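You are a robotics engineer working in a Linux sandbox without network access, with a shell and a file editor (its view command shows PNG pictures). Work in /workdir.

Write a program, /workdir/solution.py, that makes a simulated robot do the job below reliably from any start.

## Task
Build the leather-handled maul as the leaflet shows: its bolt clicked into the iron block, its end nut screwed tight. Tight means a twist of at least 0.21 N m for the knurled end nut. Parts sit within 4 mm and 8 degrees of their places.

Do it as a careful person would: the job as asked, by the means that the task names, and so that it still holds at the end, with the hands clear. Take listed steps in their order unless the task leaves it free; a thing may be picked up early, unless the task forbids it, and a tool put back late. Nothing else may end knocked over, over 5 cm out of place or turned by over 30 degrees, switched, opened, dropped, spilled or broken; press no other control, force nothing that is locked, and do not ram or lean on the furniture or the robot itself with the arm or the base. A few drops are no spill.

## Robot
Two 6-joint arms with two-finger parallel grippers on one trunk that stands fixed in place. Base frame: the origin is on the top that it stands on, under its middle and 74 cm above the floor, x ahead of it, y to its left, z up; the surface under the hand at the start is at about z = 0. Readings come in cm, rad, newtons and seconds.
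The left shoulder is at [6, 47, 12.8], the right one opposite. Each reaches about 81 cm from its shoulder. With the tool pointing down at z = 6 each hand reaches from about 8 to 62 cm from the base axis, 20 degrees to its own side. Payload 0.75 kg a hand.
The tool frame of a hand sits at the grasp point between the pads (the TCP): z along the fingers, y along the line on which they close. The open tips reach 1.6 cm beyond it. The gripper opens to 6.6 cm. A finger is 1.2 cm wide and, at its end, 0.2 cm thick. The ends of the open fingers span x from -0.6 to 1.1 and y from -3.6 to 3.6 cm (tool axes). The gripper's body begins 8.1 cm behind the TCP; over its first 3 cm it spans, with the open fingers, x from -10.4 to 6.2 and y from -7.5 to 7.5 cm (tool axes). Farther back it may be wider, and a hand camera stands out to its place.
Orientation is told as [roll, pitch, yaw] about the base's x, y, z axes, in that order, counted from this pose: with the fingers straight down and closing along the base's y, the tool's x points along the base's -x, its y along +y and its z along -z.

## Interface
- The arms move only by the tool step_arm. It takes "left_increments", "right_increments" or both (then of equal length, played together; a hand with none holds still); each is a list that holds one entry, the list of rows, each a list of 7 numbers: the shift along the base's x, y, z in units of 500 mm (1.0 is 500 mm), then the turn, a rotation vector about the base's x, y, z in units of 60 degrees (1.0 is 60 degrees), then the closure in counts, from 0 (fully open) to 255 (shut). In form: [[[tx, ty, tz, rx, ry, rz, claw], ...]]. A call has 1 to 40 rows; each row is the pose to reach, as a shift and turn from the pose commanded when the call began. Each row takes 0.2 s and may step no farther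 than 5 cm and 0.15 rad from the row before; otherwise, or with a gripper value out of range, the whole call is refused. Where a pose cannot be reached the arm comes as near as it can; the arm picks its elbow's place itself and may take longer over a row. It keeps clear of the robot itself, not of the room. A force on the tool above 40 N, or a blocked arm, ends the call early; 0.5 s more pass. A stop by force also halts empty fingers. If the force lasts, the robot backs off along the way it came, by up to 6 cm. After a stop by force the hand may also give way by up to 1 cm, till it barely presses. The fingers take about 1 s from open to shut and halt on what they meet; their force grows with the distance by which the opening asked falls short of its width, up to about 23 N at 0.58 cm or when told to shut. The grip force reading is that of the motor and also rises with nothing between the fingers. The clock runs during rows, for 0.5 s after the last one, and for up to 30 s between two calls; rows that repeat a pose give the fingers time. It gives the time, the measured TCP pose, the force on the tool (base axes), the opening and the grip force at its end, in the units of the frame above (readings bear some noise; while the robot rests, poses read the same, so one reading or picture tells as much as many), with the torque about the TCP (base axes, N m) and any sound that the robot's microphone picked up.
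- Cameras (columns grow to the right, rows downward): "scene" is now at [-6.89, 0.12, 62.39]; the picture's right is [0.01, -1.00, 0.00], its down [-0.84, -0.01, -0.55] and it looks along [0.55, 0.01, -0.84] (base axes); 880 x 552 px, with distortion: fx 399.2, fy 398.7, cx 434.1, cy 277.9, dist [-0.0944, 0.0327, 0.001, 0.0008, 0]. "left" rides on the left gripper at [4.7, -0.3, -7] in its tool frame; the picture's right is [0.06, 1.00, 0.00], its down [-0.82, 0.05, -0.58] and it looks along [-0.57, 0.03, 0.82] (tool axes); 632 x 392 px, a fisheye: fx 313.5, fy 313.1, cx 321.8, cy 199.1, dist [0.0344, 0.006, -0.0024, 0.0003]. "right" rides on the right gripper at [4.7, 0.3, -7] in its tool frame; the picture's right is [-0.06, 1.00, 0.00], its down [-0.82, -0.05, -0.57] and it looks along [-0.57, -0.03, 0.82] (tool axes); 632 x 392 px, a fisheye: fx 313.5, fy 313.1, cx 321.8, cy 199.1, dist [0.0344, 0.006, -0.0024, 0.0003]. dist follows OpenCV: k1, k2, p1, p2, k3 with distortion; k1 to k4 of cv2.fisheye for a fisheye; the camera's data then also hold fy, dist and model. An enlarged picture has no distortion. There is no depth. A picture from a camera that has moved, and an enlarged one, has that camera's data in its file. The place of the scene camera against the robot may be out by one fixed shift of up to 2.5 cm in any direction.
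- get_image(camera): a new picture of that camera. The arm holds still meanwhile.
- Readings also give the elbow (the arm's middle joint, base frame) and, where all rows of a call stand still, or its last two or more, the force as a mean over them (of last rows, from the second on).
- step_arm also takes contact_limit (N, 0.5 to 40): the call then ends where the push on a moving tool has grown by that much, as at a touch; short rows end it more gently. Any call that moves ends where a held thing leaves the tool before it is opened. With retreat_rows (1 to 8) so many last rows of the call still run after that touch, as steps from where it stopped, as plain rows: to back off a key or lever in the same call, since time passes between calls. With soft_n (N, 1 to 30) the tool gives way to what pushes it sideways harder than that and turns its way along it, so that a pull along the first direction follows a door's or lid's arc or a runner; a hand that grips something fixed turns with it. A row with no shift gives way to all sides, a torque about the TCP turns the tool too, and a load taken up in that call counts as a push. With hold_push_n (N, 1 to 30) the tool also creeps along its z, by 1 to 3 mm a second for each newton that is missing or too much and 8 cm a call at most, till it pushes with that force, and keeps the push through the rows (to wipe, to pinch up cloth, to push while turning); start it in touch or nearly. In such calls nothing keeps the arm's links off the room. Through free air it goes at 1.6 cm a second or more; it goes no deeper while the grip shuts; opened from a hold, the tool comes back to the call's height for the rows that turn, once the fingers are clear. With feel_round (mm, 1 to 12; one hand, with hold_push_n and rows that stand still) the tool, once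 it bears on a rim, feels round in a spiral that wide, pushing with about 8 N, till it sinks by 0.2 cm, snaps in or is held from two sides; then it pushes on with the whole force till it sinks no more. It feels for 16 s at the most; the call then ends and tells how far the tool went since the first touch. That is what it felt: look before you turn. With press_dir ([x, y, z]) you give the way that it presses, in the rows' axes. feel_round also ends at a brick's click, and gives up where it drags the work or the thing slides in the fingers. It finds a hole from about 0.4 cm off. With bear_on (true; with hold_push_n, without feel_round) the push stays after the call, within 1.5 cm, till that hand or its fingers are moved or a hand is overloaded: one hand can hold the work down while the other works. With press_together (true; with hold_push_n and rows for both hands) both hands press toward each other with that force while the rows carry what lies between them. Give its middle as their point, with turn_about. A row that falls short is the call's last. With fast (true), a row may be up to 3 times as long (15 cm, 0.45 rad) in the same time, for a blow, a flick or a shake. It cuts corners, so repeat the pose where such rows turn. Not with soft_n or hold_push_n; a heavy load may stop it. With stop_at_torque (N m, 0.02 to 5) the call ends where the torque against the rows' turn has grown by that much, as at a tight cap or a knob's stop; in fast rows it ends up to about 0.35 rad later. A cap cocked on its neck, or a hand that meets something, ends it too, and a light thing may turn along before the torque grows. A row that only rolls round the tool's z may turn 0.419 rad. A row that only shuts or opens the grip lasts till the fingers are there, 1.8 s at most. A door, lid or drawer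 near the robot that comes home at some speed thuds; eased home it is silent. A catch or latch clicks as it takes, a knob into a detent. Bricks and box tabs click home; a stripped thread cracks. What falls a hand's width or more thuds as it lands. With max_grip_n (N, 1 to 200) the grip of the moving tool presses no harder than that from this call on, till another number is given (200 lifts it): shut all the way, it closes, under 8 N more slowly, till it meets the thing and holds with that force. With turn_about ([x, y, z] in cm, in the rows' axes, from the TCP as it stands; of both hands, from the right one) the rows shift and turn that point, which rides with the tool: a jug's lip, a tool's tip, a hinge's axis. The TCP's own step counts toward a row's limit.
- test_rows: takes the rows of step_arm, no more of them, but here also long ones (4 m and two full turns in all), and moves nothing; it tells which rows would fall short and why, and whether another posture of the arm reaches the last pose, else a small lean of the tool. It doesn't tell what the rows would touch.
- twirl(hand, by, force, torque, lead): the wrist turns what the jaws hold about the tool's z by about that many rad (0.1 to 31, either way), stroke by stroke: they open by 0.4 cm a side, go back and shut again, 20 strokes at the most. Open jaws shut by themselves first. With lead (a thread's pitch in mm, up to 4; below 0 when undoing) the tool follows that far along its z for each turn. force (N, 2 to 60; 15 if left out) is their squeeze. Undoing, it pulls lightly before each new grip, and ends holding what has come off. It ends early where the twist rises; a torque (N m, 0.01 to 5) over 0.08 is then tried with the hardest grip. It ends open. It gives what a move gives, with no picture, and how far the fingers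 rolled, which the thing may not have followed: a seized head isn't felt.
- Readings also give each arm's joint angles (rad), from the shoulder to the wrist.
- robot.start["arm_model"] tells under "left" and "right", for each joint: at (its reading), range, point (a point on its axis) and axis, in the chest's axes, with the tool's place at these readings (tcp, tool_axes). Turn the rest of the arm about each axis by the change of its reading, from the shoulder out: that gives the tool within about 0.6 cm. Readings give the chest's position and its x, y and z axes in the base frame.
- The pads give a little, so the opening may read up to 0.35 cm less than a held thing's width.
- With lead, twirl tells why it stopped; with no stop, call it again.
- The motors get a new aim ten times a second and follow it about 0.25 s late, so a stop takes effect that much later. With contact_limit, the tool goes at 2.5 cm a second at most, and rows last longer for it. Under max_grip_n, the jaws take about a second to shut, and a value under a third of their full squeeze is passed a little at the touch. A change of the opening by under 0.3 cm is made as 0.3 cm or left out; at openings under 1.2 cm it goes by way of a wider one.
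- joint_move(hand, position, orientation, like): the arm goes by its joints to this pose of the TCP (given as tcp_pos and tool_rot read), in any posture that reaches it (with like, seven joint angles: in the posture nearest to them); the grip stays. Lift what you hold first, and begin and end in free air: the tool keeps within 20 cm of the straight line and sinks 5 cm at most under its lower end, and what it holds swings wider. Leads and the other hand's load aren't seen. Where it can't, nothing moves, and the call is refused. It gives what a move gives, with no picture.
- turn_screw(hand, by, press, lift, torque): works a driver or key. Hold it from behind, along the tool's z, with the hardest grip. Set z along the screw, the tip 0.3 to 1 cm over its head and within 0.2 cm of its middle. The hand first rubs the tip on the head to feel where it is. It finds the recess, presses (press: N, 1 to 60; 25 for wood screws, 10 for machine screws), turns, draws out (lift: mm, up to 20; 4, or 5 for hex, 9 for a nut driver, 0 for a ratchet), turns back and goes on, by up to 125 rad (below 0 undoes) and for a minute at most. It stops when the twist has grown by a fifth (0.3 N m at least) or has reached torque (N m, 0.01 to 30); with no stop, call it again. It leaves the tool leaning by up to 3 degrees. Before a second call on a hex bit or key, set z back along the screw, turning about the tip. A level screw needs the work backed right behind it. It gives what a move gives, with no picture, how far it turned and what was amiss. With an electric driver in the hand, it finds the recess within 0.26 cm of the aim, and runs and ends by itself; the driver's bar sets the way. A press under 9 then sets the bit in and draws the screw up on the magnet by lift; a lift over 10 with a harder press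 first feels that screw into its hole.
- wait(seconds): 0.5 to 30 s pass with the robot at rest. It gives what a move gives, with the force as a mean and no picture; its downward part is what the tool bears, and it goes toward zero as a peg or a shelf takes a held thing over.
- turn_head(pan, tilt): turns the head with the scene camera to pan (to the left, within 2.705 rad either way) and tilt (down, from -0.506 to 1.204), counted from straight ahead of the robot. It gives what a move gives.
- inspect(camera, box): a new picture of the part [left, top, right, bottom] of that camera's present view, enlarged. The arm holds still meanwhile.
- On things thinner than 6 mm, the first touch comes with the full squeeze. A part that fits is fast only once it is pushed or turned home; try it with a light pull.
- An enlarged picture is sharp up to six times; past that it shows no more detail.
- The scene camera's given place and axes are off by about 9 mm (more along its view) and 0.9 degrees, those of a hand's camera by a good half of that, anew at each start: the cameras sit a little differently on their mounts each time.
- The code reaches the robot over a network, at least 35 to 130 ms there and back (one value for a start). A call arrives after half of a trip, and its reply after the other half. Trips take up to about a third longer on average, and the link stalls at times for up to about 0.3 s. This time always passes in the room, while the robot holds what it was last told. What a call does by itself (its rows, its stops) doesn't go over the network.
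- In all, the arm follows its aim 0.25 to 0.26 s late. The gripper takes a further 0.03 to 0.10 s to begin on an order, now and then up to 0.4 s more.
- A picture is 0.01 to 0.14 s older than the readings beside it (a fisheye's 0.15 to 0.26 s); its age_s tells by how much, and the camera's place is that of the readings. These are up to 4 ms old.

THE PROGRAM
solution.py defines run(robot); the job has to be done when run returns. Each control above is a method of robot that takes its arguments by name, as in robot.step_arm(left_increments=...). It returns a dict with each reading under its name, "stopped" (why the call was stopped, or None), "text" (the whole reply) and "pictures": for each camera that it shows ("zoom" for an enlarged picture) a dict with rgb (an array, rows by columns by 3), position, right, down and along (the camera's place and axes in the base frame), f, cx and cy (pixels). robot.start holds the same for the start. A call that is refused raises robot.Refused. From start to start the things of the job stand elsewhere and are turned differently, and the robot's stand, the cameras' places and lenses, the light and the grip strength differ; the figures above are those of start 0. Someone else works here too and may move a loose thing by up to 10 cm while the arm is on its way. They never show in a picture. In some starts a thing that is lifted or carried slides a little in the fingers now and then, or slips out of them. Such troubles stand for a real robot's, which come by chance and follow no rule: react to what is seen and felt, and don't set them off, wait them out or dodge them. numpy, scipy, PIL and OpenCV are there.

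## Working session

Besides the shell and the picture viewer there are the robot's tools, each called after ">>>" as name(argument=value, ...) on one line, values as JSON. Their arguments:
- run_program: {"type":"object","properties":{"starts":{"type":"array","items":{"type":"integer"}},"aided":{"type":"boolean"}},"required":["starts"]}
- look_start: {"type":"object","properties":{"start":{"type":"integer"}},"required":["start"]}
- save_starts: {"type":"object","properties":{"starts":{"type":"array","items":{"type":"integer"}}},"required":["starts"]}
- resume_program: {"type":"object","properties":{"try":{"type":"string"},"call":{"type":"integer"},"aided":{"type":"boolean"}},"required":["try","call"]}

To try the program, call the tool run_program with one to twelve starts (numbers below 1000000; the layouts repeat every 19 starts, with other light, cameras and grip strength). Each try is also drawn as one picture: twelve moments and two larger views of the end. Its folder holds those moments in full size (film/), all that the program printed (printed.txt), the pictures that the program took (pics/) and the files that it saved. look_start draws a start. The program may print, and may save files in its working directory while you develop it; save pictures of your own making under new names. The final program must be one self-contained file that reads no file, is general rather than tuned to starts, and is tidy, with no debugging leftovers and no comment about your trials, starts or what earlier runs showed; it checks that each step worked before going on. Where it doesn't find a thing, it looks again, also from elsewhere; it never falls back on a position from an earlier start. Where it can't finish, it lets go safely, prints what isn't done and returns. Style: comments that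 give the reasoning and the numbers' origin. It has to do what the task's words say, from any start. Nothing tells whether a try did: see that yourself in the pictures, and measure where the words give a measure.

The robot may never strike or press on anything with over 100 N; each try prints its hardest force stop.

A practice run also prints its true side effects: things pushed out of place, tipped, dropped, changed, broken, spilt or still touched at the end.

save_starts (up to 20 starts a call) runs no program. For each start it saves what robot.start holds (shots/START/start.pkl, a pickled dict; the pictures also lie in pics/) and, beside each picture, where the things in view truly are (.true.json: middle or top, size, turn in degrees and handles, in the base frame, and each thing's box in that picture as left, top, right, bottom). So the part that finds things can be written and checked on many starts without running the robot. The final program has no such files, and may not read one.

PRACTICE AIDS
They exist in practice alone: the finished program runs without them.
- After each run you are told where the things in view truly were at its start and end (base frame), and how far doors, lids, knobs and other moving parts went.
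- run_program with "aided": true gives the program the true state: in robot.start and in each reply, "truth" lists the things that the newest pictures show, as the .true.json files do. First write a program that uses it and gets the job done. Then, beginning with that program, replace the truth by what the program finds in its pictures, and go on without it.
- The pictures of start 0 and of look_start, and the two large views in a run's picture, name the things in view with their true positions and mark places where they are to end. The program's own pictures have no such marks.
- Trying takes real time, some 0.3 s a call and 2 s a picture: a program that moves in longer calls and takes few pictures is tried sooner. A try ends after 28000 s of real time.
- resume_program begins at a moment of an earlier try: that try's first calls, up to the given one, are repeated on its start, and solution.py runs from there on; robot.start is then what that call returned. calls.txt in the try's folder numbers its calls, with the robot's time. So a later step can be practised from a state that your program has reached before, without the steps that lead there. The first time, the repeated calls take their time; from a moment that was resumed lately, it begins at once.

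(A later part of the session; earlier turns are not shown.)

```bash
cd /workdir && cat src/70_job.py
```

```text
# ------------------------------------------------------------ moving, looking


class Trouble(Exception):
    """A step didn't work out."""


class Bench:
    """The two arms at the bench: moving about, finding things and taking them."""

    def __init__(self, robot):
        self.robot = robot
        self.arms = {}
        for side in ('left', 'right'):
            self.arms[side] = Arm(robot, side, self.arms)
        self.room = Room(self.arms)
        self.calibration = Calibration(self.arms)
        self.to_do = [BOLT, *STACK, NUT]
        self.block = None
        self.head_error = np.zeros(3)  # where the hands find a thing less where the head does
        self.holder, self.held, self.in_hand = None, None, np.eye(4)  # the arm, the thing, its pose in the tool
        self.watcher = None

    def other(self, arm):
        return next(other for other in self.arms.values() if other is not arm)

    def nearest_first(self, place):
        return sorted(self.arms.values(), key=lambda arm: np.linalg.norm(place - arm.shoulder))

    # -- moving

    def check(self, arm, reply):
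        """Raises if the part has left the fingers or the move was stopped."""
        if arm is self.holder and arm.opening < 2 * self.held.kind.radius - 0.7:
            self.let_go(arm)
            raise Trouble('the %s slipped out of the fingers' % self.held.kind.name)
        if reply['stopped']:
            raise Trouble(reply['stopped'])
        return reply

    def go(self, arm, pose, opening=None):
        """Takes the hand to a pose by a free way."""
        if not arm.anchored:
            arm.anchor()
        goal = arm.solve(pose)
        path = None if goal is None else self.room.route(arm, goal)
        if path is None:
            raise Trouble('no free way for the %s arm' % arm.side)
        if arm is self.watcher:
            self.watcher = None
        return self.check(arm, arm.follow(path, opening=opening))

    def slide(self, arm, pose, speed=1.5, about=None, **options):
        """Takes the hand straight to a pose nearby."""
        path = arm.line(pose, about=about)
        if path is None:
            raise Trouble('the %s arm cannot reach' % arm.side)
        return self.check(arm, arm.follow(path, speed, **options))

    def park(self, arm):
        """High up and to its own side, where the hand hides nothing from the head."""
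        place = arm.shoulder * (1, 0.62, 0) + (16, 0, 31)
        if np.linalg.norm(arm.pose[:3, 3] - place) > 4:
            self.go(arm, frame(place, hand_axes(arm.bearing(place) / 2, 0.1)))

    def rise(self, arm, to):
        """Lifts a hand to a height, drawing it in if it is stretched out."""
        inward = unit((arm.shoulder - arm.pose[:3, 3]) * (1, 1, 0))
        for by in (0, 2, 4, 8):
            path = arm.line(moved(arm.pose, max(0, to - arm.pose[2, 3]) * UP + by * inward))
            if path is not None:
                return arm.follow(path)

    def withdraw(self, arm, by):
        """Draws an open hand back from what stood between its fingers."""
        path = arm.line(moved(arm.pose, -by * unit(arm.pose[:3, 2] * (1, 1, 0.5))))
        if path is not None:
            arm.follow(path, 2.0)

    def camera_on(self, arm, target, heading, tilt, distance, off_axis=0.38):
        """The tool's pose with the target `distance` from the camera, `off_axis` rad from the tool's z."""
        axes = hand_axes(heading, tilt)
        local = arm.mount[:3, 3] + distance * np.array([-np.sin(off_axis), 0, np.cos(off_axis)])
        return frame(target - axes @ local, axes)

    def work_heading(self, arm, aside=0.5):
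        """Half a radian off the arm's own line keeps its wrist bent all the way down the bolt."""
        bearing = arm.bearing(self.block.place)
        return bearing - aside * np.sign(bearing)

    # -- looking

    def head_view(self, x, y):
        """An enlarged view from the head of some 60 by 45 cm of the table."""
        wide = View(self.robot.start['pictures']['scene'])
        sight = np.array([x, y, 0]) - wide.eye
        self.robot.turn_head(pan=float(np.arctan2(sight[1], sight[0])),
                             tilt=float(min(1.2, np.arctan2(-sight[2], np.hypot(sight[0], sight[1])))))
        half = np.minimum(wide.focal * (0.42, 0.263), wide.centre - 20)
        box = [int(v) for v in (*(wide.centre - half), *(wide.centre + half))]
        return View(self.robot.inspect(camera='scene', box=box)['pictures']['zoom'])

    def survey(self):
        """Finds the block and the parts that are still to go on, with the head."""
        for arm in self.arms.values():
            self.park(arm)
        wanted = [BLOCK] + self.to_do[self.holder is not None:]
        maul = [thing for thing in self.room.things if thing.kind is BOLT and BOLT not in self.to_do]
        solids = [(disc(3, 2, BOLT_TOP).corners() + thing.place * (1, 1, 0), 1.0) for thing in maul]
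        found, best = [], []
        # Where the arms work best first, then the rest of what they reach.
        for x, y in ((31, 0), (28, -27), (28, 27), (6, -24), (6, 24), (17, 0), (42, -24), (42, 24), (26, -46), (26, 46)):
            view = self.head_view(x, y)
            for score, thing in things_in(view):
                thing.place[:2] += self.head_error[:2]
                hidden = thing.kind is not BLOCK and hidden_by(solids, view.eye, thing.place[None])[0]
                if np.hypot(*thing.place[:2]) < 62 and thing.place[0] < 52 and not hidden:
                    found.append((score, thing))
            best = []
            for score, thing in sorted(found, key=lambda entry: -entry[0]):
                if (sum(other.kind is thing.kind for _, other in best) < wanted.count(thing.kind)
                        and not any(thing.overlaps(other) for _, other in best)):
                    best.append((score, thing))
            if sum(score > 0.6 for score, thing in best if thing.kind is not BLOCK or not maul) >= len(wanted) - len(maul):
                break
        note('survey', [(t.kind.name[:5], round(float(s), 2), t.place.round(1).tolist()) for s, t in best])
        block = next((thing for _, thing in best if thing.kind is BLOCK), self.block)
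        if block is None:
            raise Trouble('the iron block is not to be seen')
        # The head is good to 2 cm or so; within that, the hands know better.
        if self.block is None or np.linalg.norm(block.place - self.block.place) > 2.5:
            self.block = block
            for thing in maul:
                thing.place[:2] = block.place[:2]
        self.room.things = [self.block, *maul, *(thing for _, thing in best if thing.kind is not BLOCK)]

    def see(self, arm, thing, reach, landmark=False):
        """Looks for a standing thing within `reach` of where it is believed; gives the view if it is there."""
        upright = frame(thing.place, rotation(yaw_of(thing.pose) * UP))
        view = arm.look(thing.points(), 0.7 * reach + 0.6)
        if view is None:
            return None
        lean = 0.06 if reach > 2 else 0.02
        fit = find(view, thing.kind.shape, upright, [reach] * 3 + [lean, lean, 1e-3], reach, min(reach, 1.5),
                   arm.fingers(0.1), (24, 12, 6, 3, 2.5) if thing.kind is BLOCK else (12, 6, 3, 2.5))
        note('see', thing.kind.name, fit.support, difference(upright, fit.pose)[:3], 'z', fit.pose[2, 3] - thing.floor, 'lean', np.degrees(lean_of(fit.pose)))
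        if fit.support < 0.4:
            return None
        self.calibration.add(arm, fit, thing.floor, landmark)
        thing.pose, view.pose = fit.pose, arm.pose @ arm.mount
        return view

    def see_block(self, arm, looks, landmark=False):
        """Looks at the block and its socket from several sides; gives the number of good looks."""
        seen = 0
        for aside, tilt, distance in ((0, 0.35, 24), (0.8, 0.6, 19), (0.5, 0.3, 28), (-0.6, 0.5, 27), (-0.7, 0.7, 19),
                                      (0.3, 0.6, 22), (-0.3, 0.45, 21)):
            poses = [self.camera_on(arm, self.block.place + 2 * UP, self.work_heading(arm, aside), tilt + more, distance)
                     for more in (0, 0.15, 0.3)]
            pose = next((pose for pose in poses if self.room.allows(arm, pose, 3)), None)
            if pose is None or seen == looks:
                continue
            self.go(arm, pose, FULL_OPENING)
            view = self.see(arm, self.block, 4.5 if seen < 2 else 2.0, landmark)
            if view is not None:
                seen += 1
                starts = [self.block.pose @ frame(axes=rotation(yaw * UP)) for yaw in np.arange(6) * np.pi / 18]
                fit = max((Fit(view, hexagon(SOCKET_FLATS, BOSS_TOP), start, [0.04] * 3 + [0.003, 0.003, 0.15],
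                               arm.fingers(0.1)) for start in starts), key=lambda fit: fit.support)
                note('socket', fit.support, np.degrees(wrap(yaw_of(fit.pose), np.pi / 3)))
                self.block.pose = frame(self.block.place, fit.pose[:3, :3])
        return seen

    def calibrate(self):
        """Finds where each hand truly is, and by how much the head is out."""
        self.calibration.forget_landmark()
        by_head = self.block.place - self.head_error
        for arm in self.nearest_first(self.block.place)[::-1]:
            self.park(self.other(arm))
            if self.see_block(arm, 5, landmark=True) < 3:
                raise Trouble('the %s hand does not find the block' % arm.side)
            note('offsets', arm.side, np.degrees(arm.offsets), self.block.place)
        change = (self.block.place - by_head) * (1, 1, 0) - self.head_error
        self.head_error = self.head_error + change
        for thing in self.room.things:
            if thing is not self.block:
                thing.place[:] += change

    # -- taking

    def plan_grasp(self, arm, thing):
        """The heading and lean with which the arm takes a thing most easily; None if it cannot."""
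        kind, options = thing.kind, []
        opening = min(FULL_OPENING, 2 * kind.radius + 1.8)
        for rank, tilt in enumerate(kind.tilts):
            for heading in arm.bearing(thing.place) + np.radians(np.arange(-165, 166, 15)):
                grasp = kind.grasp(thing.pose, heading, tilt)
                joints = arm.solve(grasp)
                if joints is None:
                    continue
                paths = [arm.line(moved(grasp, shift), joints) for shift in (-6 * grasp[:3, 2], 7 * UP)]
                if any(path is None for path in paths):
                    continue
                path = np.vstack(paths)
                room = self.room.clearance(arm, path, opening, [thing], floor=-10).min()
                if room > 0.5:
                    cost = (rank + 2 * max(0, 2 - room) + 5 * max(0, 0.6 - path[:, 4].min())
                            + 0.5 * abs(wrap(heading - self.work_heading(arm))) + 0.3 * np.abs(path[:, 3]).max())
                    options.append((cost, heading, tilt))
        return min(options)[1:] if options else None

    def watch(self, arm):
        """Sets a hand where its camera has the whole bolt in view, about square to the other's."""
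        if arm is self.watcher:
            return
        self.park(self.other(arm))
        heading = self.work_heading(self.other(arm))
        poses = [self.camera_on(arm, self.block.place + 13 * UP, heading - apart * np.sign(heading), tilt, 25, 0.6)
                 for apart in (1.85, 1.6, 2.1) for tilt in (0.55, 0.75)]
        self.go(arm, next((pose for pose in poses if self.room.allows(arm, pose, 3)), poses[0]), FULL_OPENING)
        self.watcher = arm

    def fetch(self, kind):
        """Takes a part of that kind with the nearer hand that can, the other one watching the bolt."""
        for thing in [thing for thing in self.room.things if thing.kind is kind]:
            for arm in self.nearest_first(thing.place):
                self.watch(self.other(arm))
                plan = self.plan_grasp(arm, thing)
                if plan is not None:
                    return self.take(arm, thing, plan)
        raise Trouble('no %s stands within reach' % kind.name)

    def take(self, arm, thing, plan):
        kind = thing.kind

        def short_of_grasp(by):
            grasp = kind.grasp(thing.pose, *plan)
            return moved(grasp, -by * grasp[:3, 2])

        self.go(arm, short_of_grasp(6), FULL_OPENING)
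        if self.see(arm, thing, 3.0) is None:
            raise Trouble('the %s is not where it was' % kind.name)
        self.slide(arm, short_of_grasp(3.0))
        if self.see(arm, thing, 0.8) is None:
            raise Trouble('the %s is not where it was' % kind.name)
        self.slide(arm, short_of_grasp(0), 1.0, opening=min(FULL_OPENING, 2 * kind.radius + 2.4))
        self.in_hand = np.linalg.inv(arm.pose) @ thing.pose
        miss = difference(short_of_grasp(0), arm.pose)[:3]
        arm.grip(0)
        note('took', kind.name, np.degrees(plan), 'miss', miss, 'gap', arm.opening, 'squeeze', self.robot.last[arm.side + '_finger_force'])
        if not -0.5 < arm.opening - 2 * kind.radius < 0.3:
            raise Trouble('the fingers missed the %s' % kind.name)
        self.holder, self.held = arm, thing
        self.room.things.remove(thing)
        heights = np.arange(kind.radius / 2, kind.height, max(kind.radius, 1.5))
        arm.load = np.c_[apply(self.in_hand, np.outer(heights, UP)), np.full(len(heights), kind.radius)]
        self.slide(arm, moved(arm.pose, 7 * UP), 1.0)

    def let_go(self, arm):
        self.holder, arm.load = None, np.empty((0, 4))
        arm.grip(min(FULL_OPENING, 2 * self.held.kind.radius + 2.0))


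# ------------------------------------------------------------------- building


class Job(Bench):
    def __init__(self, robot):
        super().__init__(robot)
        self.stack = []  # (kind, height of its underside) of what is on the bolt
        self.axis = {}  # for each arm, the foot of the bolt's axis where that arm finds it
        self.twist = 0.0  # the most that the nut has taken

    def set_axis(self):
        self.axis = {side: frame(self.block.place * (1, 1, 0), rotation(yaw_of(self.block.pose) * UP))
                     for side in self.arms}

    def post(self, level):
        """The shapes that stand on the axis from 5 cm under `level` up, in a frame at that level."""
        shapes = [kind.shape.raised(foot - level) for kind, foot in self.stack if foot + kind.height > level - 5]
        return shapes + [shaft(max(level - 6, self.stack_top()) - SOCKET_FLOOR).raised(SOCKET_FLOOR - level)]

    def stack_top(self):
        return max([STACK_FOOT] + [foot + kind.height for kind, foot in self.stack])

    def seat(self, kind):
        """The height of the next part's underside. The nylon head goes over the core, down to the same plate."""
        return self.stack[-1][1] if kind is NYLON else self.stack_top()

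    # -- poses on the bolt's axis

    def on_axis(self, arm, height, heading=None, keyed=False):
        """The tool's pose that has the held thing on the axis, its underside at `height`."""
< truncated lines 294-345 >
        axis = self.axis[arm.side]
        guesses = [arm.pose @ self.in_hand, frame(apply(axis, level * UP), rotation(yaw_of(axis) * UP))]
        # Unknown: a shift and turn each for the held thing, the fixed one and the watching camera.
        spread = np.r_[[1.0] * 3, [0.1] * 3, [1.0] * 3, 0.006, 0.006, 0.1, [0.3] * 3, [0.008] * 3]
        information, pull, found = np.diag(spread ** -2.0), np.zeros(18), []
        for camera in (arm, self.other(arm)):
            apart = apply(self.axis[camera.side], level * UP) - guesses[1][:3, 3]
            poses = [moved(guess, apart) for guess in guesses]
            view = camera.look([poses[0][:3, 3] + 1.5 * UP, poses[1][:3, 3] - 1.5 * UP], 1.8 + reach)
            if view is None:
                return None
            solids = [(corners + apart, margin) for corners, margin in arm.fingers(0.08 if camera is arm else 0.2)]
            for k, shapes in enumerate((held, fixed)):
                slack = [reach] * 3 + ([0.05, 0.05, 0.1] if k == 0 else [0.01, 0.01, 0.03])
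                fit = find(view, Group(*shapes), poses[k], slack, reach, reach, solids, (10, 5, 3, 2.5))
                solids = solids + [(apply(fit.pose, shape.corners()), 0.05) for shape in shapes if k == 0]
                found.append(fit.support)
                if fit.support < 0.35:
                    continue
                # Blur widens or narrows an outline, which reads as 1 % of the distance.
                along = np.r_[0.01 * (poses[k][:3, 3] - view.eye), 0, 0, 0]
                weight = np.linalg.inv(fit.covariance + np.outer(along, along) + np.diag([1e-4] * 3 + [2e-5] * 3))
                rows = np.zeros((6, 18))
                rows[:, 6 * k:6 * k + 6], rows[:, 12:] = np.eye(6), np.eye(6) * (camera is not arm)
                information += rows.T @ weight @ rows
                pull += rows.T @ weight @ difference(poses[k], fit.pose)
        change = np.linalg.solve(information, pull).reshape(3, 6)
        part, post = (moved(guess, step[:3], step[3:]) for guess, step in zip(guesses, change))
        self.in_hand = np.linalg.inv(arm.pose) @ part
        self.axis[arm.side] = post @ frame(-level * UP)
        self.axis[self.other(arm).side] = moved(self.axis[arm.side], apart + change[2, :3])
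        relative = np.linalg.inv(post) @ part
        note('sight', np.array(found), 'rel', relative[:3, 3], 'lean', np.degrees(relative[:2, 2]).round(1), 'yaw', np.degrees(wrap(yaw_of(relative), np.pi / 3)).round(1), 'hand', self.in_hand[:3, 3], 'post', post[:3, 3])
        return relative if min(found) >= 0.35 else None

    def over_seat(self, kind, reach):
        """How far over its seat the watching hand finds the next part on the bolt; None if it isn't on it."""
        foot, camera = self.seat(kind), self.watcher
        pose = frame(apply(self.axis[camera.side], foot * UP))
        view = camera.look([pose[:3, 3] - UP, pose[:3, 3] + (kind.height + 1) * UP], kind.radius + reach)
        fit = find(view, kind.shape, pose, [0.3, 0.3, reach, 0.01, 0.01, 1e-3], reach, 0.5,
                   self.other(camera).fingers(0.3), (8, 4, 2.5))
        note('seat', kind.name, fit.support, difference(pose, fit.pose)[:3], truth(self.robot, kind.name.split()[0 if kind.shape is RING else -1] + (' l' if kind.shape is RING else ''), self.block.place))
        return fit.pose[2, 3] - pose[2, 3] if fit.support > 0.35 else None

    # -- putting on

    def enter(self, arm, held, fixed, level, depth, play, keyed=False):
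        """Lines the held thing up within `play` over the fixed one, and lowers it `depth` into or onto it."""
        for _ in range(5):
            reach, unseen = 0.8, 0
            for look in range(7):
                relative = self.sight(arm, held, fixed, level, reach)
                if relative is None:
                    reach, unseen = reach + 0.6, unseen + 1
                    if unseen == 3:
                        raise Trouble('the %s and its place are not both to be seen' % self.held.kind.name)
                    self.find_in_hand(arm, held)
                elif relative[2, 3] < 1.0 and np.hypot(*relative[:2, 3]) < play * (1 + look / 4):
                    break
                else:
                    reach = 0.3
                # The arm stops up to 3 mm higher or lower than it should.
                self.slide(arm, self.on_axis(arm, level + (1.5 if relative is None else 0.5), keyed=keyed), 0.5)
            for _ in range(3):  # if it lands on the rim, it is slid toward the middle under the same light push
                self.slide(arm, self.on_axis(arm, level - max(depth, 0.6), keyed=keyed), 0.25, touching=True)
                relative = self.sight(arm, held, fixed, level, 0.4)
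                if self.height(arm) < level - depth / 2 and (relative is None or np.hypot(*relative[:2, 3]) < 0.2):
                    return
                note('BLOCKED')
            self.slide(arm, moved(arm.pose, (level + 0.7 - self.height(arm)) * UP), 0.5)
        raise Trouble('the %s does not go on' % self.held.kind.name)

    def set_bolt(self, arm):
        held = [HEAD, shaft(HEAD_HEIGHT, 7)]
        fixed = [IRON.raised(-BOSS_TOP), BOSS.raised(-BOSS_TOP), hexagon(SOCKET_FLATS, 0)]
        self.find_in_hand(arm, held, np.arange(4) * np.pi / 12)
        # Of the six ways in which the head fits, the one that suits the arm.
        headings = heading_of(self.on_axis(arm, BOSS_TOP, keyed=True)) + np.arange(6) * np.pi / 3
        self.hover(arm, BOSS_TOP + 1.8, SOCKET_FLOOR - 1,
                   sorted(headings, key=lambda heading: abs(wrap(heading - self.work_heading(arm)))))
        self.enter(arm, held, fixed, BOSS_TOP, 0.8, 0.03, keyed=True)
        arm.heard = []
        self.slide(arm, self.on_axis(arm, SOCKET_FLOOR + 0.1, keyed=True), 0.3, touching=True)
        # The catch takes some 17 N. If the fingers slide down the shank, they come to bear on the head.
        for push in (8, 14, 20, 24, 28, 28):
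            if not arm.heard:
                self.slide(arm, arm.pose, touching=True, push=push)
                note('push', push, arm.heard, self.height(arm), arm.force, truth(self.robot, 'bolt'))
        clicked = bool(arm.heard)
        self.slide(arm, arm.pose, touching=True)
        if not clicked:
            raise Trouble('the bolt does not click')
        self.let_go(arm)
        self.room.things.append(Thing(BOLT, self.axis[arm.side] @ frame(SOCKET_FLOOR * UP)))
        self.withdraw(arm, 4.5)

    def onto_bolt(self, arm, bottom, depth):
        shapes = [self.held.kind.shape]
        self.hover(arm, BOLT_TOP + 2.2, bottom,
                   [self.work_heading(arm, aside) for aside in (0.5, 0.65, 0.35, 0.8, 0.2, -0.4, 0)])
        self.find_in_hand(arm, shapes)
        self.enter(arm, shapes, self.post(BOLT_TOP), BOLT_TOP, depth, 0.07)

    def thread(self, arm, kind):
        foot = self.seat(kind)
        self.onto_bolt(arm, self.lowest(arm, foot), 1.0)
        if kind is NYLON:
            self.slide(arm, self.on_axis(arm, foot + CORE.height + 0.7), 1.5)
            self.enter(arm, [kind.shape], [CORE.shape.raised(-CORE.height)], foot + CORE.height, 1.0, 0.1)
        self.slide(arm, self.on_axis(arm, self.lowest(arm, foot)), 1.0, touching=True)
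        note('lowered', self.height(arm) - foot, arm.opening)
        self.let_go(arm)
        self.withdraw(arm, kind.radius + 4)
        over = self.over_seat(kind, 0.7)
        if over is None or abs(over) > 0.45:
            note('NOT SEATED')
        self.stack.append((kind, foot))

    # -- the nut

    def swing(self, arm, height, aside, **options):
        """Turns the hand about the bolt, to `aside` from the arm's own line."""
        pose = self.on_axis(arm, height, arm.bearing(self.block.place) + aside)
        self.slide(arm, pose, 3.0, about=apply(arm.pose, self.in_hand[:3, 3]), **options)

    def can_swing(self, arm, half):
        headings = arm.bearing(self.block.place) + (half + 0.1) * np.array([-1, 1])
        return all(arm.solve(self.on_axis(arm, BOLT_TOP, heading)) is not None for heading in headings)

    def start_nut(self, arm):
        """Sets the nut on the thread and, lightly pressed down, turns it back and then on till it holds."""
        height = BOLT_TOP - LEAD_IN
        self.onto_bolt(arm, height, LEAD_IN)
        half = next((half for half in (0.95, 0.8, 0.6) if self.can_swing(arm, half)), 0.4)
        for aside in (half, -half):
            self.swing(arm, height, aside, touching=True, push=3)
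            note('nut', aside, truth(self.robot, 'nut'))
        self.swing(arm, height, -half, touching=True)
        self.let_go(arm)
        self.withdraw(arm, 5)

    def steep_grip(self, half):
        """Chooses the arm and the least lean for strokes of `half` either way, and gives the arm.

        The fingertips' edges have to lie square across the nut. With the
        fingers' faces on it, their taper would pull the maul over as they slip.
        """
        for tilt in np.radians(np.arange(0, 41, 4)):
            axes = hand_axes(0, tilt)
            self.in_hand = np.linalg.inv(frame(0.8 * UP - axes @ FINGER_END, axes))
            for arm in self.nearest_first(self.block.place):
                if self.can_swing(arm, half):
                    note('steep', arm.side, np.degrees(tilt))
                    return arm
        raise Trouble('no arm reaches the nut')

    def find_nut(self, arm, gap, reach):
        """Finds the top of the maul from above; gives the gap under the nut, which was about `gap`."""
        level = self.stack_top()
        pose = frame(apply(self.axis[arm.side], level * UP))
        view = arm.look([pose[:3, 3] - UP, pose[:3, 3] + 2.5 * UP], 2 + reach)
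        fits = [(find(view, Group(*self.post(level)[:-1], NUT.shape.raised(under)), pose, [reach] * 3 + [0.01, 0.01, 1e-3],
                      reach, reach, arm.fingers(0.08), (10, 5, 3, 2.5)), under)
                for under in np.unique(np.maximum(gap + np.array([-0.07, 0, 0.07]), 0))]
        fit, gap = max(fits, key=lambda entry: entry[0].support)
        note('nut seen', [round(float(f.support), 2) for f, _ in fits], 'gap', gap, difference(pose, fit.pose)[:3], truth(self.robot, 'nut'))
        if fit.support < 0.3:
            raise Trouble('the nut is not to be seen on the bolt')
        self.axis[arm.side] = frame(fit.pose[:3, 3] - level * UP)
        return gap

    def felt_twist(self, arm):
        """The twist on the nut, from the last joint's torque less that joint's own friction."""
        return -(arm.torque @ arm.pose[:3, 2]) / -arm.pose[2, 2] - WRIST_FRICTION

    def screw(self, half, steps, gap, finished):
        """Turns the nut on in strokes of `half` either way till finished(gap, twists); gives the gap."""
        arm = self.steep_grip(half)
        self.park(self.other(arm))
        self.go(arm, self.on_axis(arm, self.stack_top() + gap + 3, arm.bearing(self.block.place)), 5.0)
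        gap = self.find_nut(arm, gap, 1.0)
        self.slide(arm, self.on_axis(arm, self.stack_top() + gap + 0.3), 1.0)
        twists = []
        while not finished(gap, twists):
            self.swing(arm, self.stack_top() + gap, half)
            gap = self.find_nut(arm, gap, 0.4)
            off = (np.linalg.inv(self.axis[arm.side]) @ arm.pose @ self.in_hand)[:3, 3] - (self.stack_top() + gap) * UP
            if np.hypot(*off[:2]) > 0.2 or abs(off[2]) > 0.35:
                self.swing(arm, self.stack_top() + gap, half)
            arm.grip(0)
            if abs(arm.opening - 2 * NUT.radius) > 0.4:
                raise Trouble('the fingers missed the nut')
            gap, felt = max(0, gap - PITCH * half / np.pi), []
            for aside in np.linspace(half, -half, steps + 1)[1:]:
                self.swing(arm, self.stack_top() + gap, aside, touching=True)
                felt.append(self.felt_twist(arm))
            twists.append(max(felt))
            note('stroke', 'off', off, 'felt', np.array(felt), [(t[1]) for n in ('nut', 'pommel', 'iron') for t in truth(self.robot, n)], self.robot.last[arm.side + '_finger_force'])
            arm.grip(4.6)
        self.twist = max([self.twist] + twists)
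        self.withdraw(arm, 3)
        return gap

    def tighten(self):
        gap = BOLT_TOP - LEAD_IN - self.stack_top()
        gap = self.screw(0.95, 1, gap, lambda gap, twists: len(twists) > 24 or gap < 0.01 or max(twists, default=0) > 0.13)
        checkpoint(self, 'rundown')
        self.screw(0.6, 8, gap, lambda gap, twists: len(twists) > 10 or sum(twist > 0.13 for twist in twists) >= 3)

    # -- the whole

    def recover(self):
        """Gets the hands clear, keeping hold of a part, and looks round again."""
        for arm in self.arms.values():
            if arm is self.holder:
                self.rise(arm, arm.pose[2, 3] + (5 if BOLT in self.to_do else max(0, BOLT_TOP + 2 - self.height(arm))))
            elif arm is not self.watcher and arm.pose[2, 3] < 27:
                arm.grip(FULL_OPENING)
                self.withdraw(arm, 6)
        block = self.block
        self.survey()
        if self.axis and (self.block is not block or BOLT in self.to_do):
            free = self.other(self.holder) if self.holder else self.nearest_first(self.block.place)[0]
            if self.see_block(free, 2):
                self.set_axis()

    def persist(self, step):
        """Runs a step; after trouble, looks round and runs it again, up to five times."""
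        for attempt in range(6):
            try:
                if attempt:
                    self.recover()
                return step()
            except Trouble as trouble:
                print('Trouble: %s.' % trouble)
                note('TROUBLE', trouble)
                last = trouble
        raise last

    def prepare(self):
        for arm in self.arms.values():
            if not arm.mounted:
                arm.find_mount(self.robot.get_image(camera=arm.side)['pictures'][arm.side])
        if self.block is None:
            self.survey()
        self.calibrate()
        self.set_axis()

    def fit_next(self):
        kind = self.to_do[0]
        if self.holder is None:
            self.fetch(kind)
        arm = self.holder
        self.watch(self.other(arm))
        if kind is BOLT:
            self.set_bolt(arm)
        elif kind is NUT:
            self.start_nut(arm)
        else:
            self.thread(arm, kind)
        self.to_do.pop(0)

    def build(self):
        if not self.axis:
            for arm in self.arms.values():
                arm.find_mount(self.robot.start['pictures'][arm.side])
                self.rise(arm, 28)  # over all that may stand on the table
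            self.persist(self.prepare)
            checkpoint(self, 'cal')
        while self.to_do:
            self.persist(self.fit_next)
            checkpoint(self, 'left%02d' % len(self.to_do))
        self.persist(self.tighten)
        for arm in self.arms.values():
            self.park(arm)
```

```bash
cd /workdir && sed -n 290,348p src/70_job.py
```

```text
    # -- poses on the bolt's axis

    def on_axis(self, arm, height, heading=None, keyed=False):
        """The tool's pose that has the held thing on the axis, its underside at `height`."""
        axis = self.axis[arm.side]
        yaw = yaw_of(np.linalg.inv(axis) @ arm.pose @ self.in_hand)
        if keyed:
            yaw -= wrap(yaw, np.pi / 3)
        part = axis @ frame(height * UP, rotation(yaw * UP))
        pose = part @ np.linalg.inv(self.in_hand)
        return pose if heading is None else moved(pose, turn=wrap(heading - heading_of(pose)) * UP, about=part[:3, 3])

    def height(self, arm):
        return (np.linalg.inv(self.axis[arm.side]) @ arm.pose @ self.in_hand)[2, 3]

    def lowest(self, arm, foot):
        """How far down the bolt the hand can take a part: leaning by under 53 degrees, it has its
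        housing in the bolt's way, which begins 9 cm (with room to spare) behind the fingertips."""
        upright = -self.in_hand[2, 2]  # the cosine of the hand's lean
        return foot if upright < 0.6 else max(foot, BOLT_TOP - 9 / upright)

    def hover(self, arm, top, bottom, headings):
        """Takes the held thing over the axis, at the first heading that lets it go straight down."""
        for heading in headings:
            pose = self.on_axis(arm, top, heading)
            joints = arm.solve(pose)
            path = None if joints is None else arm.line(self.on_axis(arm, bottom, heading), joints)
            if path is not None and path[:, 4].min() > 0.3:
                return self.go(arm, pose)
        raise Trouble('the %s arm does not reach the bolt' % arm.side)

    # -- measuring

    def find_in_hand(self, arm, shapes, yaws=(0,)):
        """Finds the held thing anew: it may have slid, or swung about the line between the fingertips."""
        pose = arm.pose @ self.in_hand
        view = arm.look([pose[:3, 3], pose[:3, 3] + min(self.held.kind.height, 5) * UP], 1.2 + max(self.held.kind.radius, 1))
        fits = []
        for swing in (0, -0.1, 0.1, -0.22, 0.22, -0.38, 0.38):
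            swung = moved(pose, turn=swing * arm.pose[:3, 1], about=apply(arm.pose, TIP_CORNER))
            fits += [find(view, Group(*shapes), swung @ frame(axes=rotation(yaw * UP)), [0.6] * 3 + [0.06, 0.06, 0.2],
                          0.9, 0.9, arm.fingers(0.08), (12, 6, 3, 2.5)) for yaw in yaws]
            fit = max(fits, key=lambda fit: fit.support)
            if fit.support > 0.6:
                break
        note('in hand', fit.support, len(fits), difference(pose, fit.pose)[:3], np.degrees(difference(pose, fit.pose)[3:]))
        if fit.support > 0.35:
            self.in_hand = np.linalg.inv(arm.pose) @ fit.pose

    def sight(self, arm, held, fixed, level, reach):
        """The held thing's pose against the fixed one, whose frame is on the axis at `level`; None if unseen.

        A camera is sharp across its sight and dull along it, so both hands'
        are used. The watching hand's own place is uncertain, but it is out by
        the same for both things.
        """
        axis = self.axis[arm.side]
        guesses = [arm.pose @ self.in_hand, frame(apply(axis, level * UP), rotation(yaw_of(axis) * UP))]
        # Unknown: a shift and turn each for the held thing, the fixed one and the watching camera.
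```

```bash
cd /workdir && cat src/40_arm.py src/50_parts.py
```

```text
# ---------------------------------------------------------------------- arms

JOINTS = [0, 1, 3, 4, 5, 6]  # the third of the seven readings is no joint
FULL_OPENING = 6.6
# Friction leaves each joint this far behind its command (rad), as read after moves both ways.
FRICTION_LAG = np.array([2.5, 11.0, 8.0, 3.0, 2.5, 3.0]) * 1e-3
STIFFNESS = np.array([130.0, 265, 227, 65, 140, 15])  # N m/rad: the force readings against the joints' give
WRIST_FRICTION = 0.04  # N m: what the last joint's torque reads when it turns freely
SAG = 0.3e-3  # rad by which a joint sinks for each cm that the hand's weight stands out from it
FINGER_END = np.array([0.4, 0.0, 1.575])  # midway between the fingertips, tool axes
TIP_CORNER = np.array([0.887, 0.0, 1.575])  # the tips' corner on the camera's side: the lowest of a leaning hand


def finger_corner(opening, side, back, camera_side, outer):
    """A point on a finger's long edge, `back` from its tip; the tapers are measured in pictures."""
    x = TIP_CORNER[0] + 0.204 * back if camera_side else -0.088 - 0.362 * back
    y = opening / 2 + (0.205 + 0.42 * back if outer else 0.1 * back)
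    return x, side * y, TIP_CORNER[2] - back


def finger_corners(opening, side, backs):
    return np.array([finger_corner(opening, side, back, camera_side, outer)
                     for back in backs for camera_side in (0, 1) for outer in (0, 1)])


def finger_edges(opening):
    """The three edges of each finger that the hand's camera sees against the room."""
    ends = (((0, 0, 0), (4.5, 0, 0)), ((0, 0, 0), (0, 1, 0)), ((0, 1, 1), (4, 1, 1)))
    return Lines([[finger_corner(opening, side, *end) for end in pair] for side in (1, -1) for pair in ends])


def hand_balls(opening):
    """Balls (x, y, z, radius) that fill the hand: fingers, rail, camera, housing and wrist."""
    fingers = np.vstack([finger_corners(opening, side, (0, 1.5, 3, 5, 7)) for side in (1, -1)])
    rail = [(x, y, -8.5, 1.7) for x in (-1.2, 1.2) for y in (-6.2, -3.1, 0, 3.1, 6.2)]
    body = [(4.95, 0, -8.3, 1.35), (-9.2, 0, -10.9, 3.0), (-4.5, 0, -10.5, 2.0),
            (0, 0, -13, 3.2), (0, 0, -17, 3.2), (0, 0, -20, 3.8)]
    return np.vstack([np.c_[fingers, np.zeros(len(fingers))], rail, body])


class Arm:
    """One arm: where its hand truly is, and how to bring it somewhere.

    The joint readings are off by constant angles, `offsets`; poses given to
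    or by an arm are true ones, joint angles are those that it reads.
    """

    def __init__(self, robot, side, arms):
        self.robot, self.side, self.arms = robot, side, arms
        start = robot.start
        model = start['arm_model'][side]
        chest = frame(start['chest position'], np.array(start['chest axes']).T)
        self.axes = unit(np.array(model['axis'])[JOINTS]) @ chest[:3, :3].T
        self.points = apply(chest, np.array(model['point'])[JOINTS])
        self.shoulder = self.points[1]
        self.twists = np.zeros((6, 4, 4))
        self.twists[:, :3, :3] = [np.cross(np.eye(3), axis) for axis in self.axes]
        self.twists[:, :3, 3] = np.cross(self.points, self.axes)
        self.home = np.array(model['at'])[JOINTS]
        self.home_pose = chest @ frame(model['tcp'], np.array(model['tool_axes']).T)
        self.limits = np.array(model['range'])[JOINTS].T + [[0.12], [-0.12]]
        self.offsets = np.zeros(6)
        self.read(start)
        self.command = self.joints.copy()
        self.bias = np.zeros(6)  # where the joints rest against their command, friction and sag apart
        self.lag = FRICTION_LAG
        self.anchored, self.mounted = False, False
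        self.heard = []
        self.claw, self.push = 0.0, 0.0
        self.load = np.empty((0, 4))  # balls that fill what the hand holds, tool axes
        self.wide = View(start['pictures'][side])
        read_axes = Rotation.from_euler('xyz', start[side + '_tool_rot']).as_matrix() @ FINGERS_DOWN
        self.mount = np.linalg.inv(frame(start[side + '_tcp_pos'], read_axes)) @ self.wide.pose

    def read(self, reply):
        self.joints = np.array(reply[self.side + '_joint angles'])[JOINTS]
        self.opening = reply[self.side + '_finger_gap']
        self.force = np.array(reply[self.side + '_wrist_force'])
        self.torque = np.array(reply[self.side + '_ft_torque'])

    # -- kinematics

    def links(self, angles):
        """How each link has moved from its home pose, for one or many sets of true angles."""
        change = (angles - self.home)[..., None, None]
        links = np.eye(4) + np.sin(change) * self.twists + (1 - np.cos(change)) * (self.twists @ self.twists)
        for j in range(1, 6):
            links[..., j, :, :] = links[..., j - 1, :, :] @ links[..., j, :, :]
        return links

    def pose_at(self, joints):
        return self.links(joints + self.offsets)[..., 5, :, :] @ self.home_pose

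    @property
    def pose(self):
        return self.pose_at(self.joints)

    def jacobian(self, joints, point):
        links = self.links(joints + self.offsets)
        axes = np.einsum('jab,jb->ja', links[:, :3, :3], self.axes)
        points = np.einsum('jab,jb->ja', links[:, :3, :3], self.points) + links[:, :3, 3]
        return np.vstack([np.cross(axes, point - points).T, axes.T])

    def bearing(self, place):
        return np.arctan2(place[1] - self.shoulder[1], place[0] - self.shoulder[0])

    def solve(self, pose, near=None):
        """Joint readings for a pose, or None. The wrist always bends the same way, and never
        by under 0.2 rad: when it is straight, a small move swings two joints round."""
        joints = np.array(self.home if near is None else near, float)
        weight = np.array([1, 1, 1, 20, 20, 20.0])  # a turn counts by the hand's length
        for _ in range(80):
            here = self.pose_at(joints)
            error = weight * difference(here, pose)
            if np.abs(error).max() < 2e-3:
                break
            jacobian = weight[:, None] * self.jacobian(joints, here[:3, 3])
            step = np.linalg.solve(jacobian.T @ jacobian + 0.3 * np.eye(6), jacobian.T @ error)
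            joints += step * min(1, 0.4 / np.abs(step).max())
        else:
            return None
        if joints[4] < 0:
            joints[3:] = (joints + self.offsets)[3:] * (1, -1, 1) + (np.pi, 0, np.pi) - self.offsets[3:]
        joints = wrap(joints)
        inside = (joints > self.limits[0]).all() and (joints < self.limits[1]).all()
        return joints if inside and joints[4] > 0.2 and joints[2] < 2.8 else None

    def line(self, end, start=None, about=None):
        """Joint readings along a straight move of the TCP, or of a point that rides with it."""
        path = [self.joints if start is None else start]
        begin = self.pose_at(path[0])
        about = begin[:3, 3] if about is None else about
        turn = difference(begin, end)[3:]
        shift = apply(end @ np.linalg.inv(begin), about) - about
        count = int(max(np.linalg.norm(shift) / 1.5, np.linalg.norm(turn) / 0.06)) + 1
        for share in np.arange(1, count + 1) / count:
            joints = self.solve(moved(begin, share * shift, share * turn, about), path[-1])
            if joints is None or np.abs(joints - path[-1]).max() > 0.5:
                return None
            path.append(joints)

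    def balls(self, joints, opening=None):
        """Balls that fill the forearm, the hand and its load, for many sets of joint readings."""
        links = self.links(np.atleast_2d(joints) + self.offsets)
        forearm = np.linspace(self.points[2], self.points[4], 7)[:-1]
        hand = np.vstack([hand_balls(self.opening if opening is None else opening), self.load])
        groups = (links[:, 2], forearm), (links[:, 5], apply(self.home_pose, hand[:, :3]))
        centres = np.concatenate([np.einsum('nab,kb->nka', link[:, :3, :3], points) + link[:, None, :3, 3]
                                  for link, points in groups], 1)
        return centres, np.r_[np.full(len(forearm), 4.0), hand[:, 3]]

    def fingers(self, margin):
        """The fingers as solids that hide things from a camera."""
        return [(apply(self.pose, finger_corners(self.opening, side, (0, 7))), margin) for side in (1, -1)]

    # -- motion

    def follow(self, path, speed=3.0, opening=None, touching=False, push=0.0, **options):
        """Runs along joint readings at `speed` cm a row, easing in and out; gives the reply.

        Each joint is commanded its friction lag beyond where it is to go, so
        that it gets there. What then remains is taken as the arm's sag, unless
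        the hand is `touching` something.
        """
        if opening is not None:
            self.claw = float(np.clip(255 * (1 - opening / FULL_OPENING), 0, 255))
        poses = self.pose_at(path)
        steps = np.array([difference(a, b) for a, b in zip(poses, poses[1:])])
        # A row's limits are 5 cm and 0.15 rad; 1.3 is the peak speed of the easing over the mean.
        cost = np.max([np.linalg.norm(steps[:, :3], axis=1) / speed, np.linalg.norm(steps[:, 3:], axis=1) / 0.11,
                       np.abs(np.diff(path, axis=0)).max(1) / 0.16], axis=0)
        marks = np.r_[0, np.cumsum(cost + 1e-9)]
        time = np.linspace(0, 1, int(1.3 * marks[-1]) + 2)[1:]
        eased = (time - 0.3 * np.sin(2 * np.pi * time) / (2 * np.pi)) * marks[-1]
        aims = np.array([np.interp(eased, marks, column) for column in path.T]).T
        # A command that merely lies lower would also push sideways; this one pushes straight down.
        give = -self.jacobian(path[-1], apply(poses[-1], FINGER_END))[2] / 100 / STIFFNESS
        sags = [self.sag(path[0]), self.sag(path[-1])]
        place, way, commands = self.joints, np.zeros(6), [self.command - self.push * give]
        for aim, share in zip(aims, eased / marks[-1]):
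            moves = np.abs(aim - place) > 3e-4
            way, place = np.where(moves, np.sign(aim - place), way), np.where(moves, aim, place)
            middle = place - self.bias - (1 - share) * sags[0] - share * sags[1]
            kept = np.clip(commands[-1], middle - self.lag, middle + self.lag)
            commands.append(np.where(moves, middle + way * self.lag, kept))
        commands = commands[1:] + commands[-1:] * 2  # two rows at rest, for the arm to arrive
        pushes = np.interp(np.arange(len(commands)), [-1, 2], [self.push, push])
        commands, self.push = list(commands + np.outer(pushes, give)), push
        for first in range(0, len(commands), 40):
            reply = self.send(commands[first:first + 40], **options)
            if reply['stopped']:
                return reply
        note('    moved', self.side[0], 'miss', (self.joints - path[-1]) * 1e3, 'way', way, difference(poses[-1], self.pose)[:3], 'F', self.force)
        if not touching:
            # A fast move ends anywhere in the friction's play, so it teaches less.
            miss = (self.joints - path[-1]) * np.abs(way) * (0.5 if speed < 2 else 0.2)
            self.bias = self.bias + miss
            self.lag = np.clip(self.lag - 0.4 * way * miss, 0.6 * FRICTION_LAG, 1.7 * FRICTION_LAG)
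        return reply

    def sag(self, joints):
        return -SAG * self.jacobian(joints, apply(self.pose_at(joints), (-1.5, 0, -11.5)))[2]

    def anchor(self):
        """Makes the command known. Rows count from it, and at the start or after a stop it can only
        be guessed; joint_move sets it outright. Needs free air."""
        command = self.joints - self.sag(self.joints)
        pose = self.pose_at(command - self.offsets)
        angles = Rotation.from_matrix(pose[:3, :3] @ FINGERS_DOWN).as_euler('xyz')
        try:
            reply = self.robot.joint_move(hand=self.side, position=pose[:3, 3].tolist(), orientation=angles.tolist(),
                                          like=np.insert(command, 2, 0).tolist())
        except self.robot.Refused:
            return
        self.command, self.bias, self.anchored = command, np.zeros(6), True
        self.heed(reply)

    def send(self, commands, **options):
        poses = self.pose_at(np.array([self.command, *commands]) - self.offsets)  # as the robot reckons them
        units = np.repeat([50.0, np.radians(60)], 3)
        rows = [[*map(float, difference(poses[0], pose) / units), self.claw] for pose in poses[1:]]
        reply = self.robot.step_arm(**{self.side + '_increments': [rows]}, **options)
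        self.command = commands[-1]
        self.heed(reply)
        return reply

    def heed(self, reply):
        """Takes a reply's readings. A call that stopped leaves the command about where the arm rests."""
        for arm in self.arms.values():
            arm.read(reply)
        if reply.get('heard'):
            self.heard.append(reply['heard'])
        if reply['stopped']:
            self.command, self.anchored, self.push = self.joints - self.bias - self.sag(self.joints), False, 0.0

    def grip(self, opening):
        self.claw = float(np.clip(255 * (1 - opening / FULL_OPENING), 0, 255))
        return self.send([self.command] * 2)

    # -- the hand's camera

    def look(self, points, margin):
        """An enlarged view of the points and `margin` cm around them; None if they are out of sight."""
        self.wide.pose = self.pose @ self.mount
        pixels = self.wide.project(points)
        size = np.array(self.wide.rgb.shape[1::-1])
        if not self.wide.inside(pixels.mean(0), -20):
            return None
        pad = margin * self.wide.focal[0] / np.linalg.norm(np.mean(points, 0) - self.wide.eye)
        low, high = np.maximum(pixels.min(0) - pad, 0), np.minimum(pixels.max(0) + pad, size)
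        half = np.clip((high - low).max() / 2, size[0] / 12, size[1] / 2 - 1)  # sharp up to six times
        middle = np.clip((low + high) / 2, half, size - half)
        box = [int(v) for v in (*(middle - half), *(middle + half))]
        return View(self.robot.inspect(camera=self.side, box=box)['pictures']['zoom'], self.wide.pose)

    def find_mount(self, picture):
        """Places the camera on the hand by the fingers in its picture."""
        fit = find(View(picture, self.mount), finger_edges(self.opening), np.eye(4),
                   [0.4] * 3 + [0.008] * 3, reach=1.4, depth=2.5, reaches=(10, 6, 4, 2.5))
        note('mount', self.side, fit.support, fit.pose[:3, 3])
        if fit.support > 0.7:
            self.mount, self.mounted = np.linalg.inv(fit.pose) @ self.mount, True


# --------------------------------------------------------------------- parts
# Sizes as measured in enlarged pictures; each frame sits in the middle of the underside.

TRAY_FLOOR = 0.4
TRAY_RIM = 1.7
BOSS_TOP, SOCKET_FLOOR = 3.5, 2.2
BOLT_LENGTH, BOLT_RADIUS, HEAD_HEIGHT = 20.5, 0.5, 1.3
BOLT_TOP = SOCKET_FLOOR + BOLT_LENGTH
STACK_FOOT = 3.6  # the first plate's underside
PITCH, LEAD_IN = 0.15, 0.2  # of the thread, and how far the nut slips on before that takes
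TIGHT = 0.21  # N m


def disc(radius, bottom, top):
    return Turned([(0, bottom), (radius, bottom), (radius, top), (0, top)])


def shaft(bottom, top=BOLT_LENGTH):
    """The bolt between two heights. Its last 2.7 cm are threaded, which makes it a little thinner."""
    thread = BOLT_LENGTH - 2.7
    profile = [(BOLT_RADIUS, z) for z in (bottom, min(top, thread)) if bottom < thread]
    if top > thread:
        profile += [(0.46, max(bottom, thread)), (0.46, top - 0.2), (0.48, top - 0.12), (0.38, top), (0, top)]
    return Turned(profile)


IRON = Turned([(0, 0), (5.9, 0), (6.2, 0.3), (6.2, 1.9), (5.9, SOCKET_FLOOR), (0, SOCKET_FLOOR)])
BOSS = disc(1.8, SOCKET_FLOOR, BOSS_TOP)
SOCKET_FLATS = 1.76
HEAD = Prism(1.7, HEAD_HEIGHT)
CUP = Turned([(0, 0), (1.4, 0), (1.4, 1.3), (1.1, 1.3), (1.1, 1.29)])


class Kind:
    """A kind of part: its shape, its colour, and how a hand takes it.

    `colour` is red over green, green over blue, and green over a tray's, on
    the circle `face` (radius, height) of its top.
    `hold` is the height of the fingertips' lowest corner over its underside.
    `tilts` are the leans of the hand (degrees), the best first. The bolt has
    to pass in front of the hand, and clears its housing from 55 degrees on;
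    flat parts allow no such lean, or the hand's camera would meet the tray.
    """

    def __init__(self, name, shape, colour, face, hold, tilts, radius=None, height=None):
        self.name, self.shape, self.colour, self.face = name, shape, colour, face
        self.hold, self.tilts = hold, np.radians(tilts)
        self.radius = shape.radius if radius is None else radius
        self.height = shape.height if height is None else height

    def grasp(self, pose, heading, tilt):
        """The tool's pose for taking the part that stands at `pose`.

        The jaws close in toward their tips, so they touch a little beyond
        the part's axis; that is where the tips' corner goes.
        """
        axes = hand_axes(heading, tilt)
        ahead = (0.1 + 0.07 * self.radius) * np.array([np.cos(heading), np.sin(heading), 0])
        return frame(pose[:3, 3] + ahead + self.hold * UP - axes @ TIP_CORNER, axes)


BRASS = 1.47, 2.05, 1.0
RING = tube(1.7, 1.6, 0.04, grooves=(0.4, 0.8, 1.2))
BLOCK = Kind('iron block', Group(IRON, BOSS), (0.94, 0.95, 1.0), (4.5, 2.2), 0, [], 6.2, BOSS_TOP)
BOLT = Kind('bolt', Group(CUP, shaft(HEAD_HEIGHT, 6)), (1.03, 0.99, 1.0), (1.25, 1.3), 2.3, [55],
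            BOLT_RADIUS, BOLT_LENGTH)
PLATE = Kind('end plate', tube(2.6, 0.9, 0.1), BRASS, (1.8, 0.9), 0.15, [47])
CORE = Kind('core weight', tube(1.55, 5.4, 0.2), (1.19, 1.02, 1.2), (1.0, 5.4), 2.0, [55])
NYLON = Kind('nylon head', tube(2.8, 5.6, 0.2, bore=1.6), (1.07, 1.08, 2.9), (2.1, 5.6), 2.0, [55])
FERRULE = Kind('ferrule', bored([(2.2, 0), (2.2, 0.6), (1.7, 1.5)]), (1.1, 1.03, 1.35), (1.2, 1.5), 0.12, [45, 38])
TAN = Kind('tan ring', RING, (1.39, 1.77, 1.7), (1.2, 1.6), 0.35, [45, 38])
BLACK = Kind('black ring', RING, (1.18, 1.05, 0.48), (1.2, 1.6), 0.35, [45, 38])
RED = Kind('red ring', RING, (3.5, 1.1, 0.46), (1.2, 1.6), 0.35, [45, 38])
POMMEL = Kind('pommel', bored([(1.7, 0), (2, 0.4), (2, 1.2), (1.9, 1.3)]), BRASS, (1.3, 1.3), 0.35, [45, 38, 30])
NUT = Kind('end nut', Turned([(0, 0), (1.45, 0), (1.45, 1.6), (1.15, 1.9), (0, 1.9)]), BRASS, (1.2, 1.6),
           0.4, [45, 38])

# The leaflet's steps 3 to 13, from the block up.
STACK = [PLATE, CORE, NYLON, PLATE, FERRULE, TAN, BLACK, RED, BLACK, TAN, POMMEL]
KINDS = [BLOCK, BOLT, *STACK, NUT]


class Thing:
    """A part where it was last seen."""

    def __init__(self, kind, pose):
        self.kind, self.pose = kind, pose
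        self.floor = pose[2, 3]  # the height of what it stands on

    @property
    def place(self):
        return self.pose[:3, 3]

    def overlaps(self, other):
        apart = np.linalg.norm((self.place - other.place)[:2])
        return apart < max(self.kind.radius, 1.4) + max(other.kind.radius, 1.4) - 0.3

    def points(self):
        """Corners of a box round its lowest 6 cm, to aim a camera at."""
        r, h = max(self.kind.radius, 1.4), min(self.kind.height, 6)
        return apply(self.pose, [(x, y, z) for x, y in ((r, 0), (0, r), (-r, 0), (0, -r)) for z in (0, h)])
```

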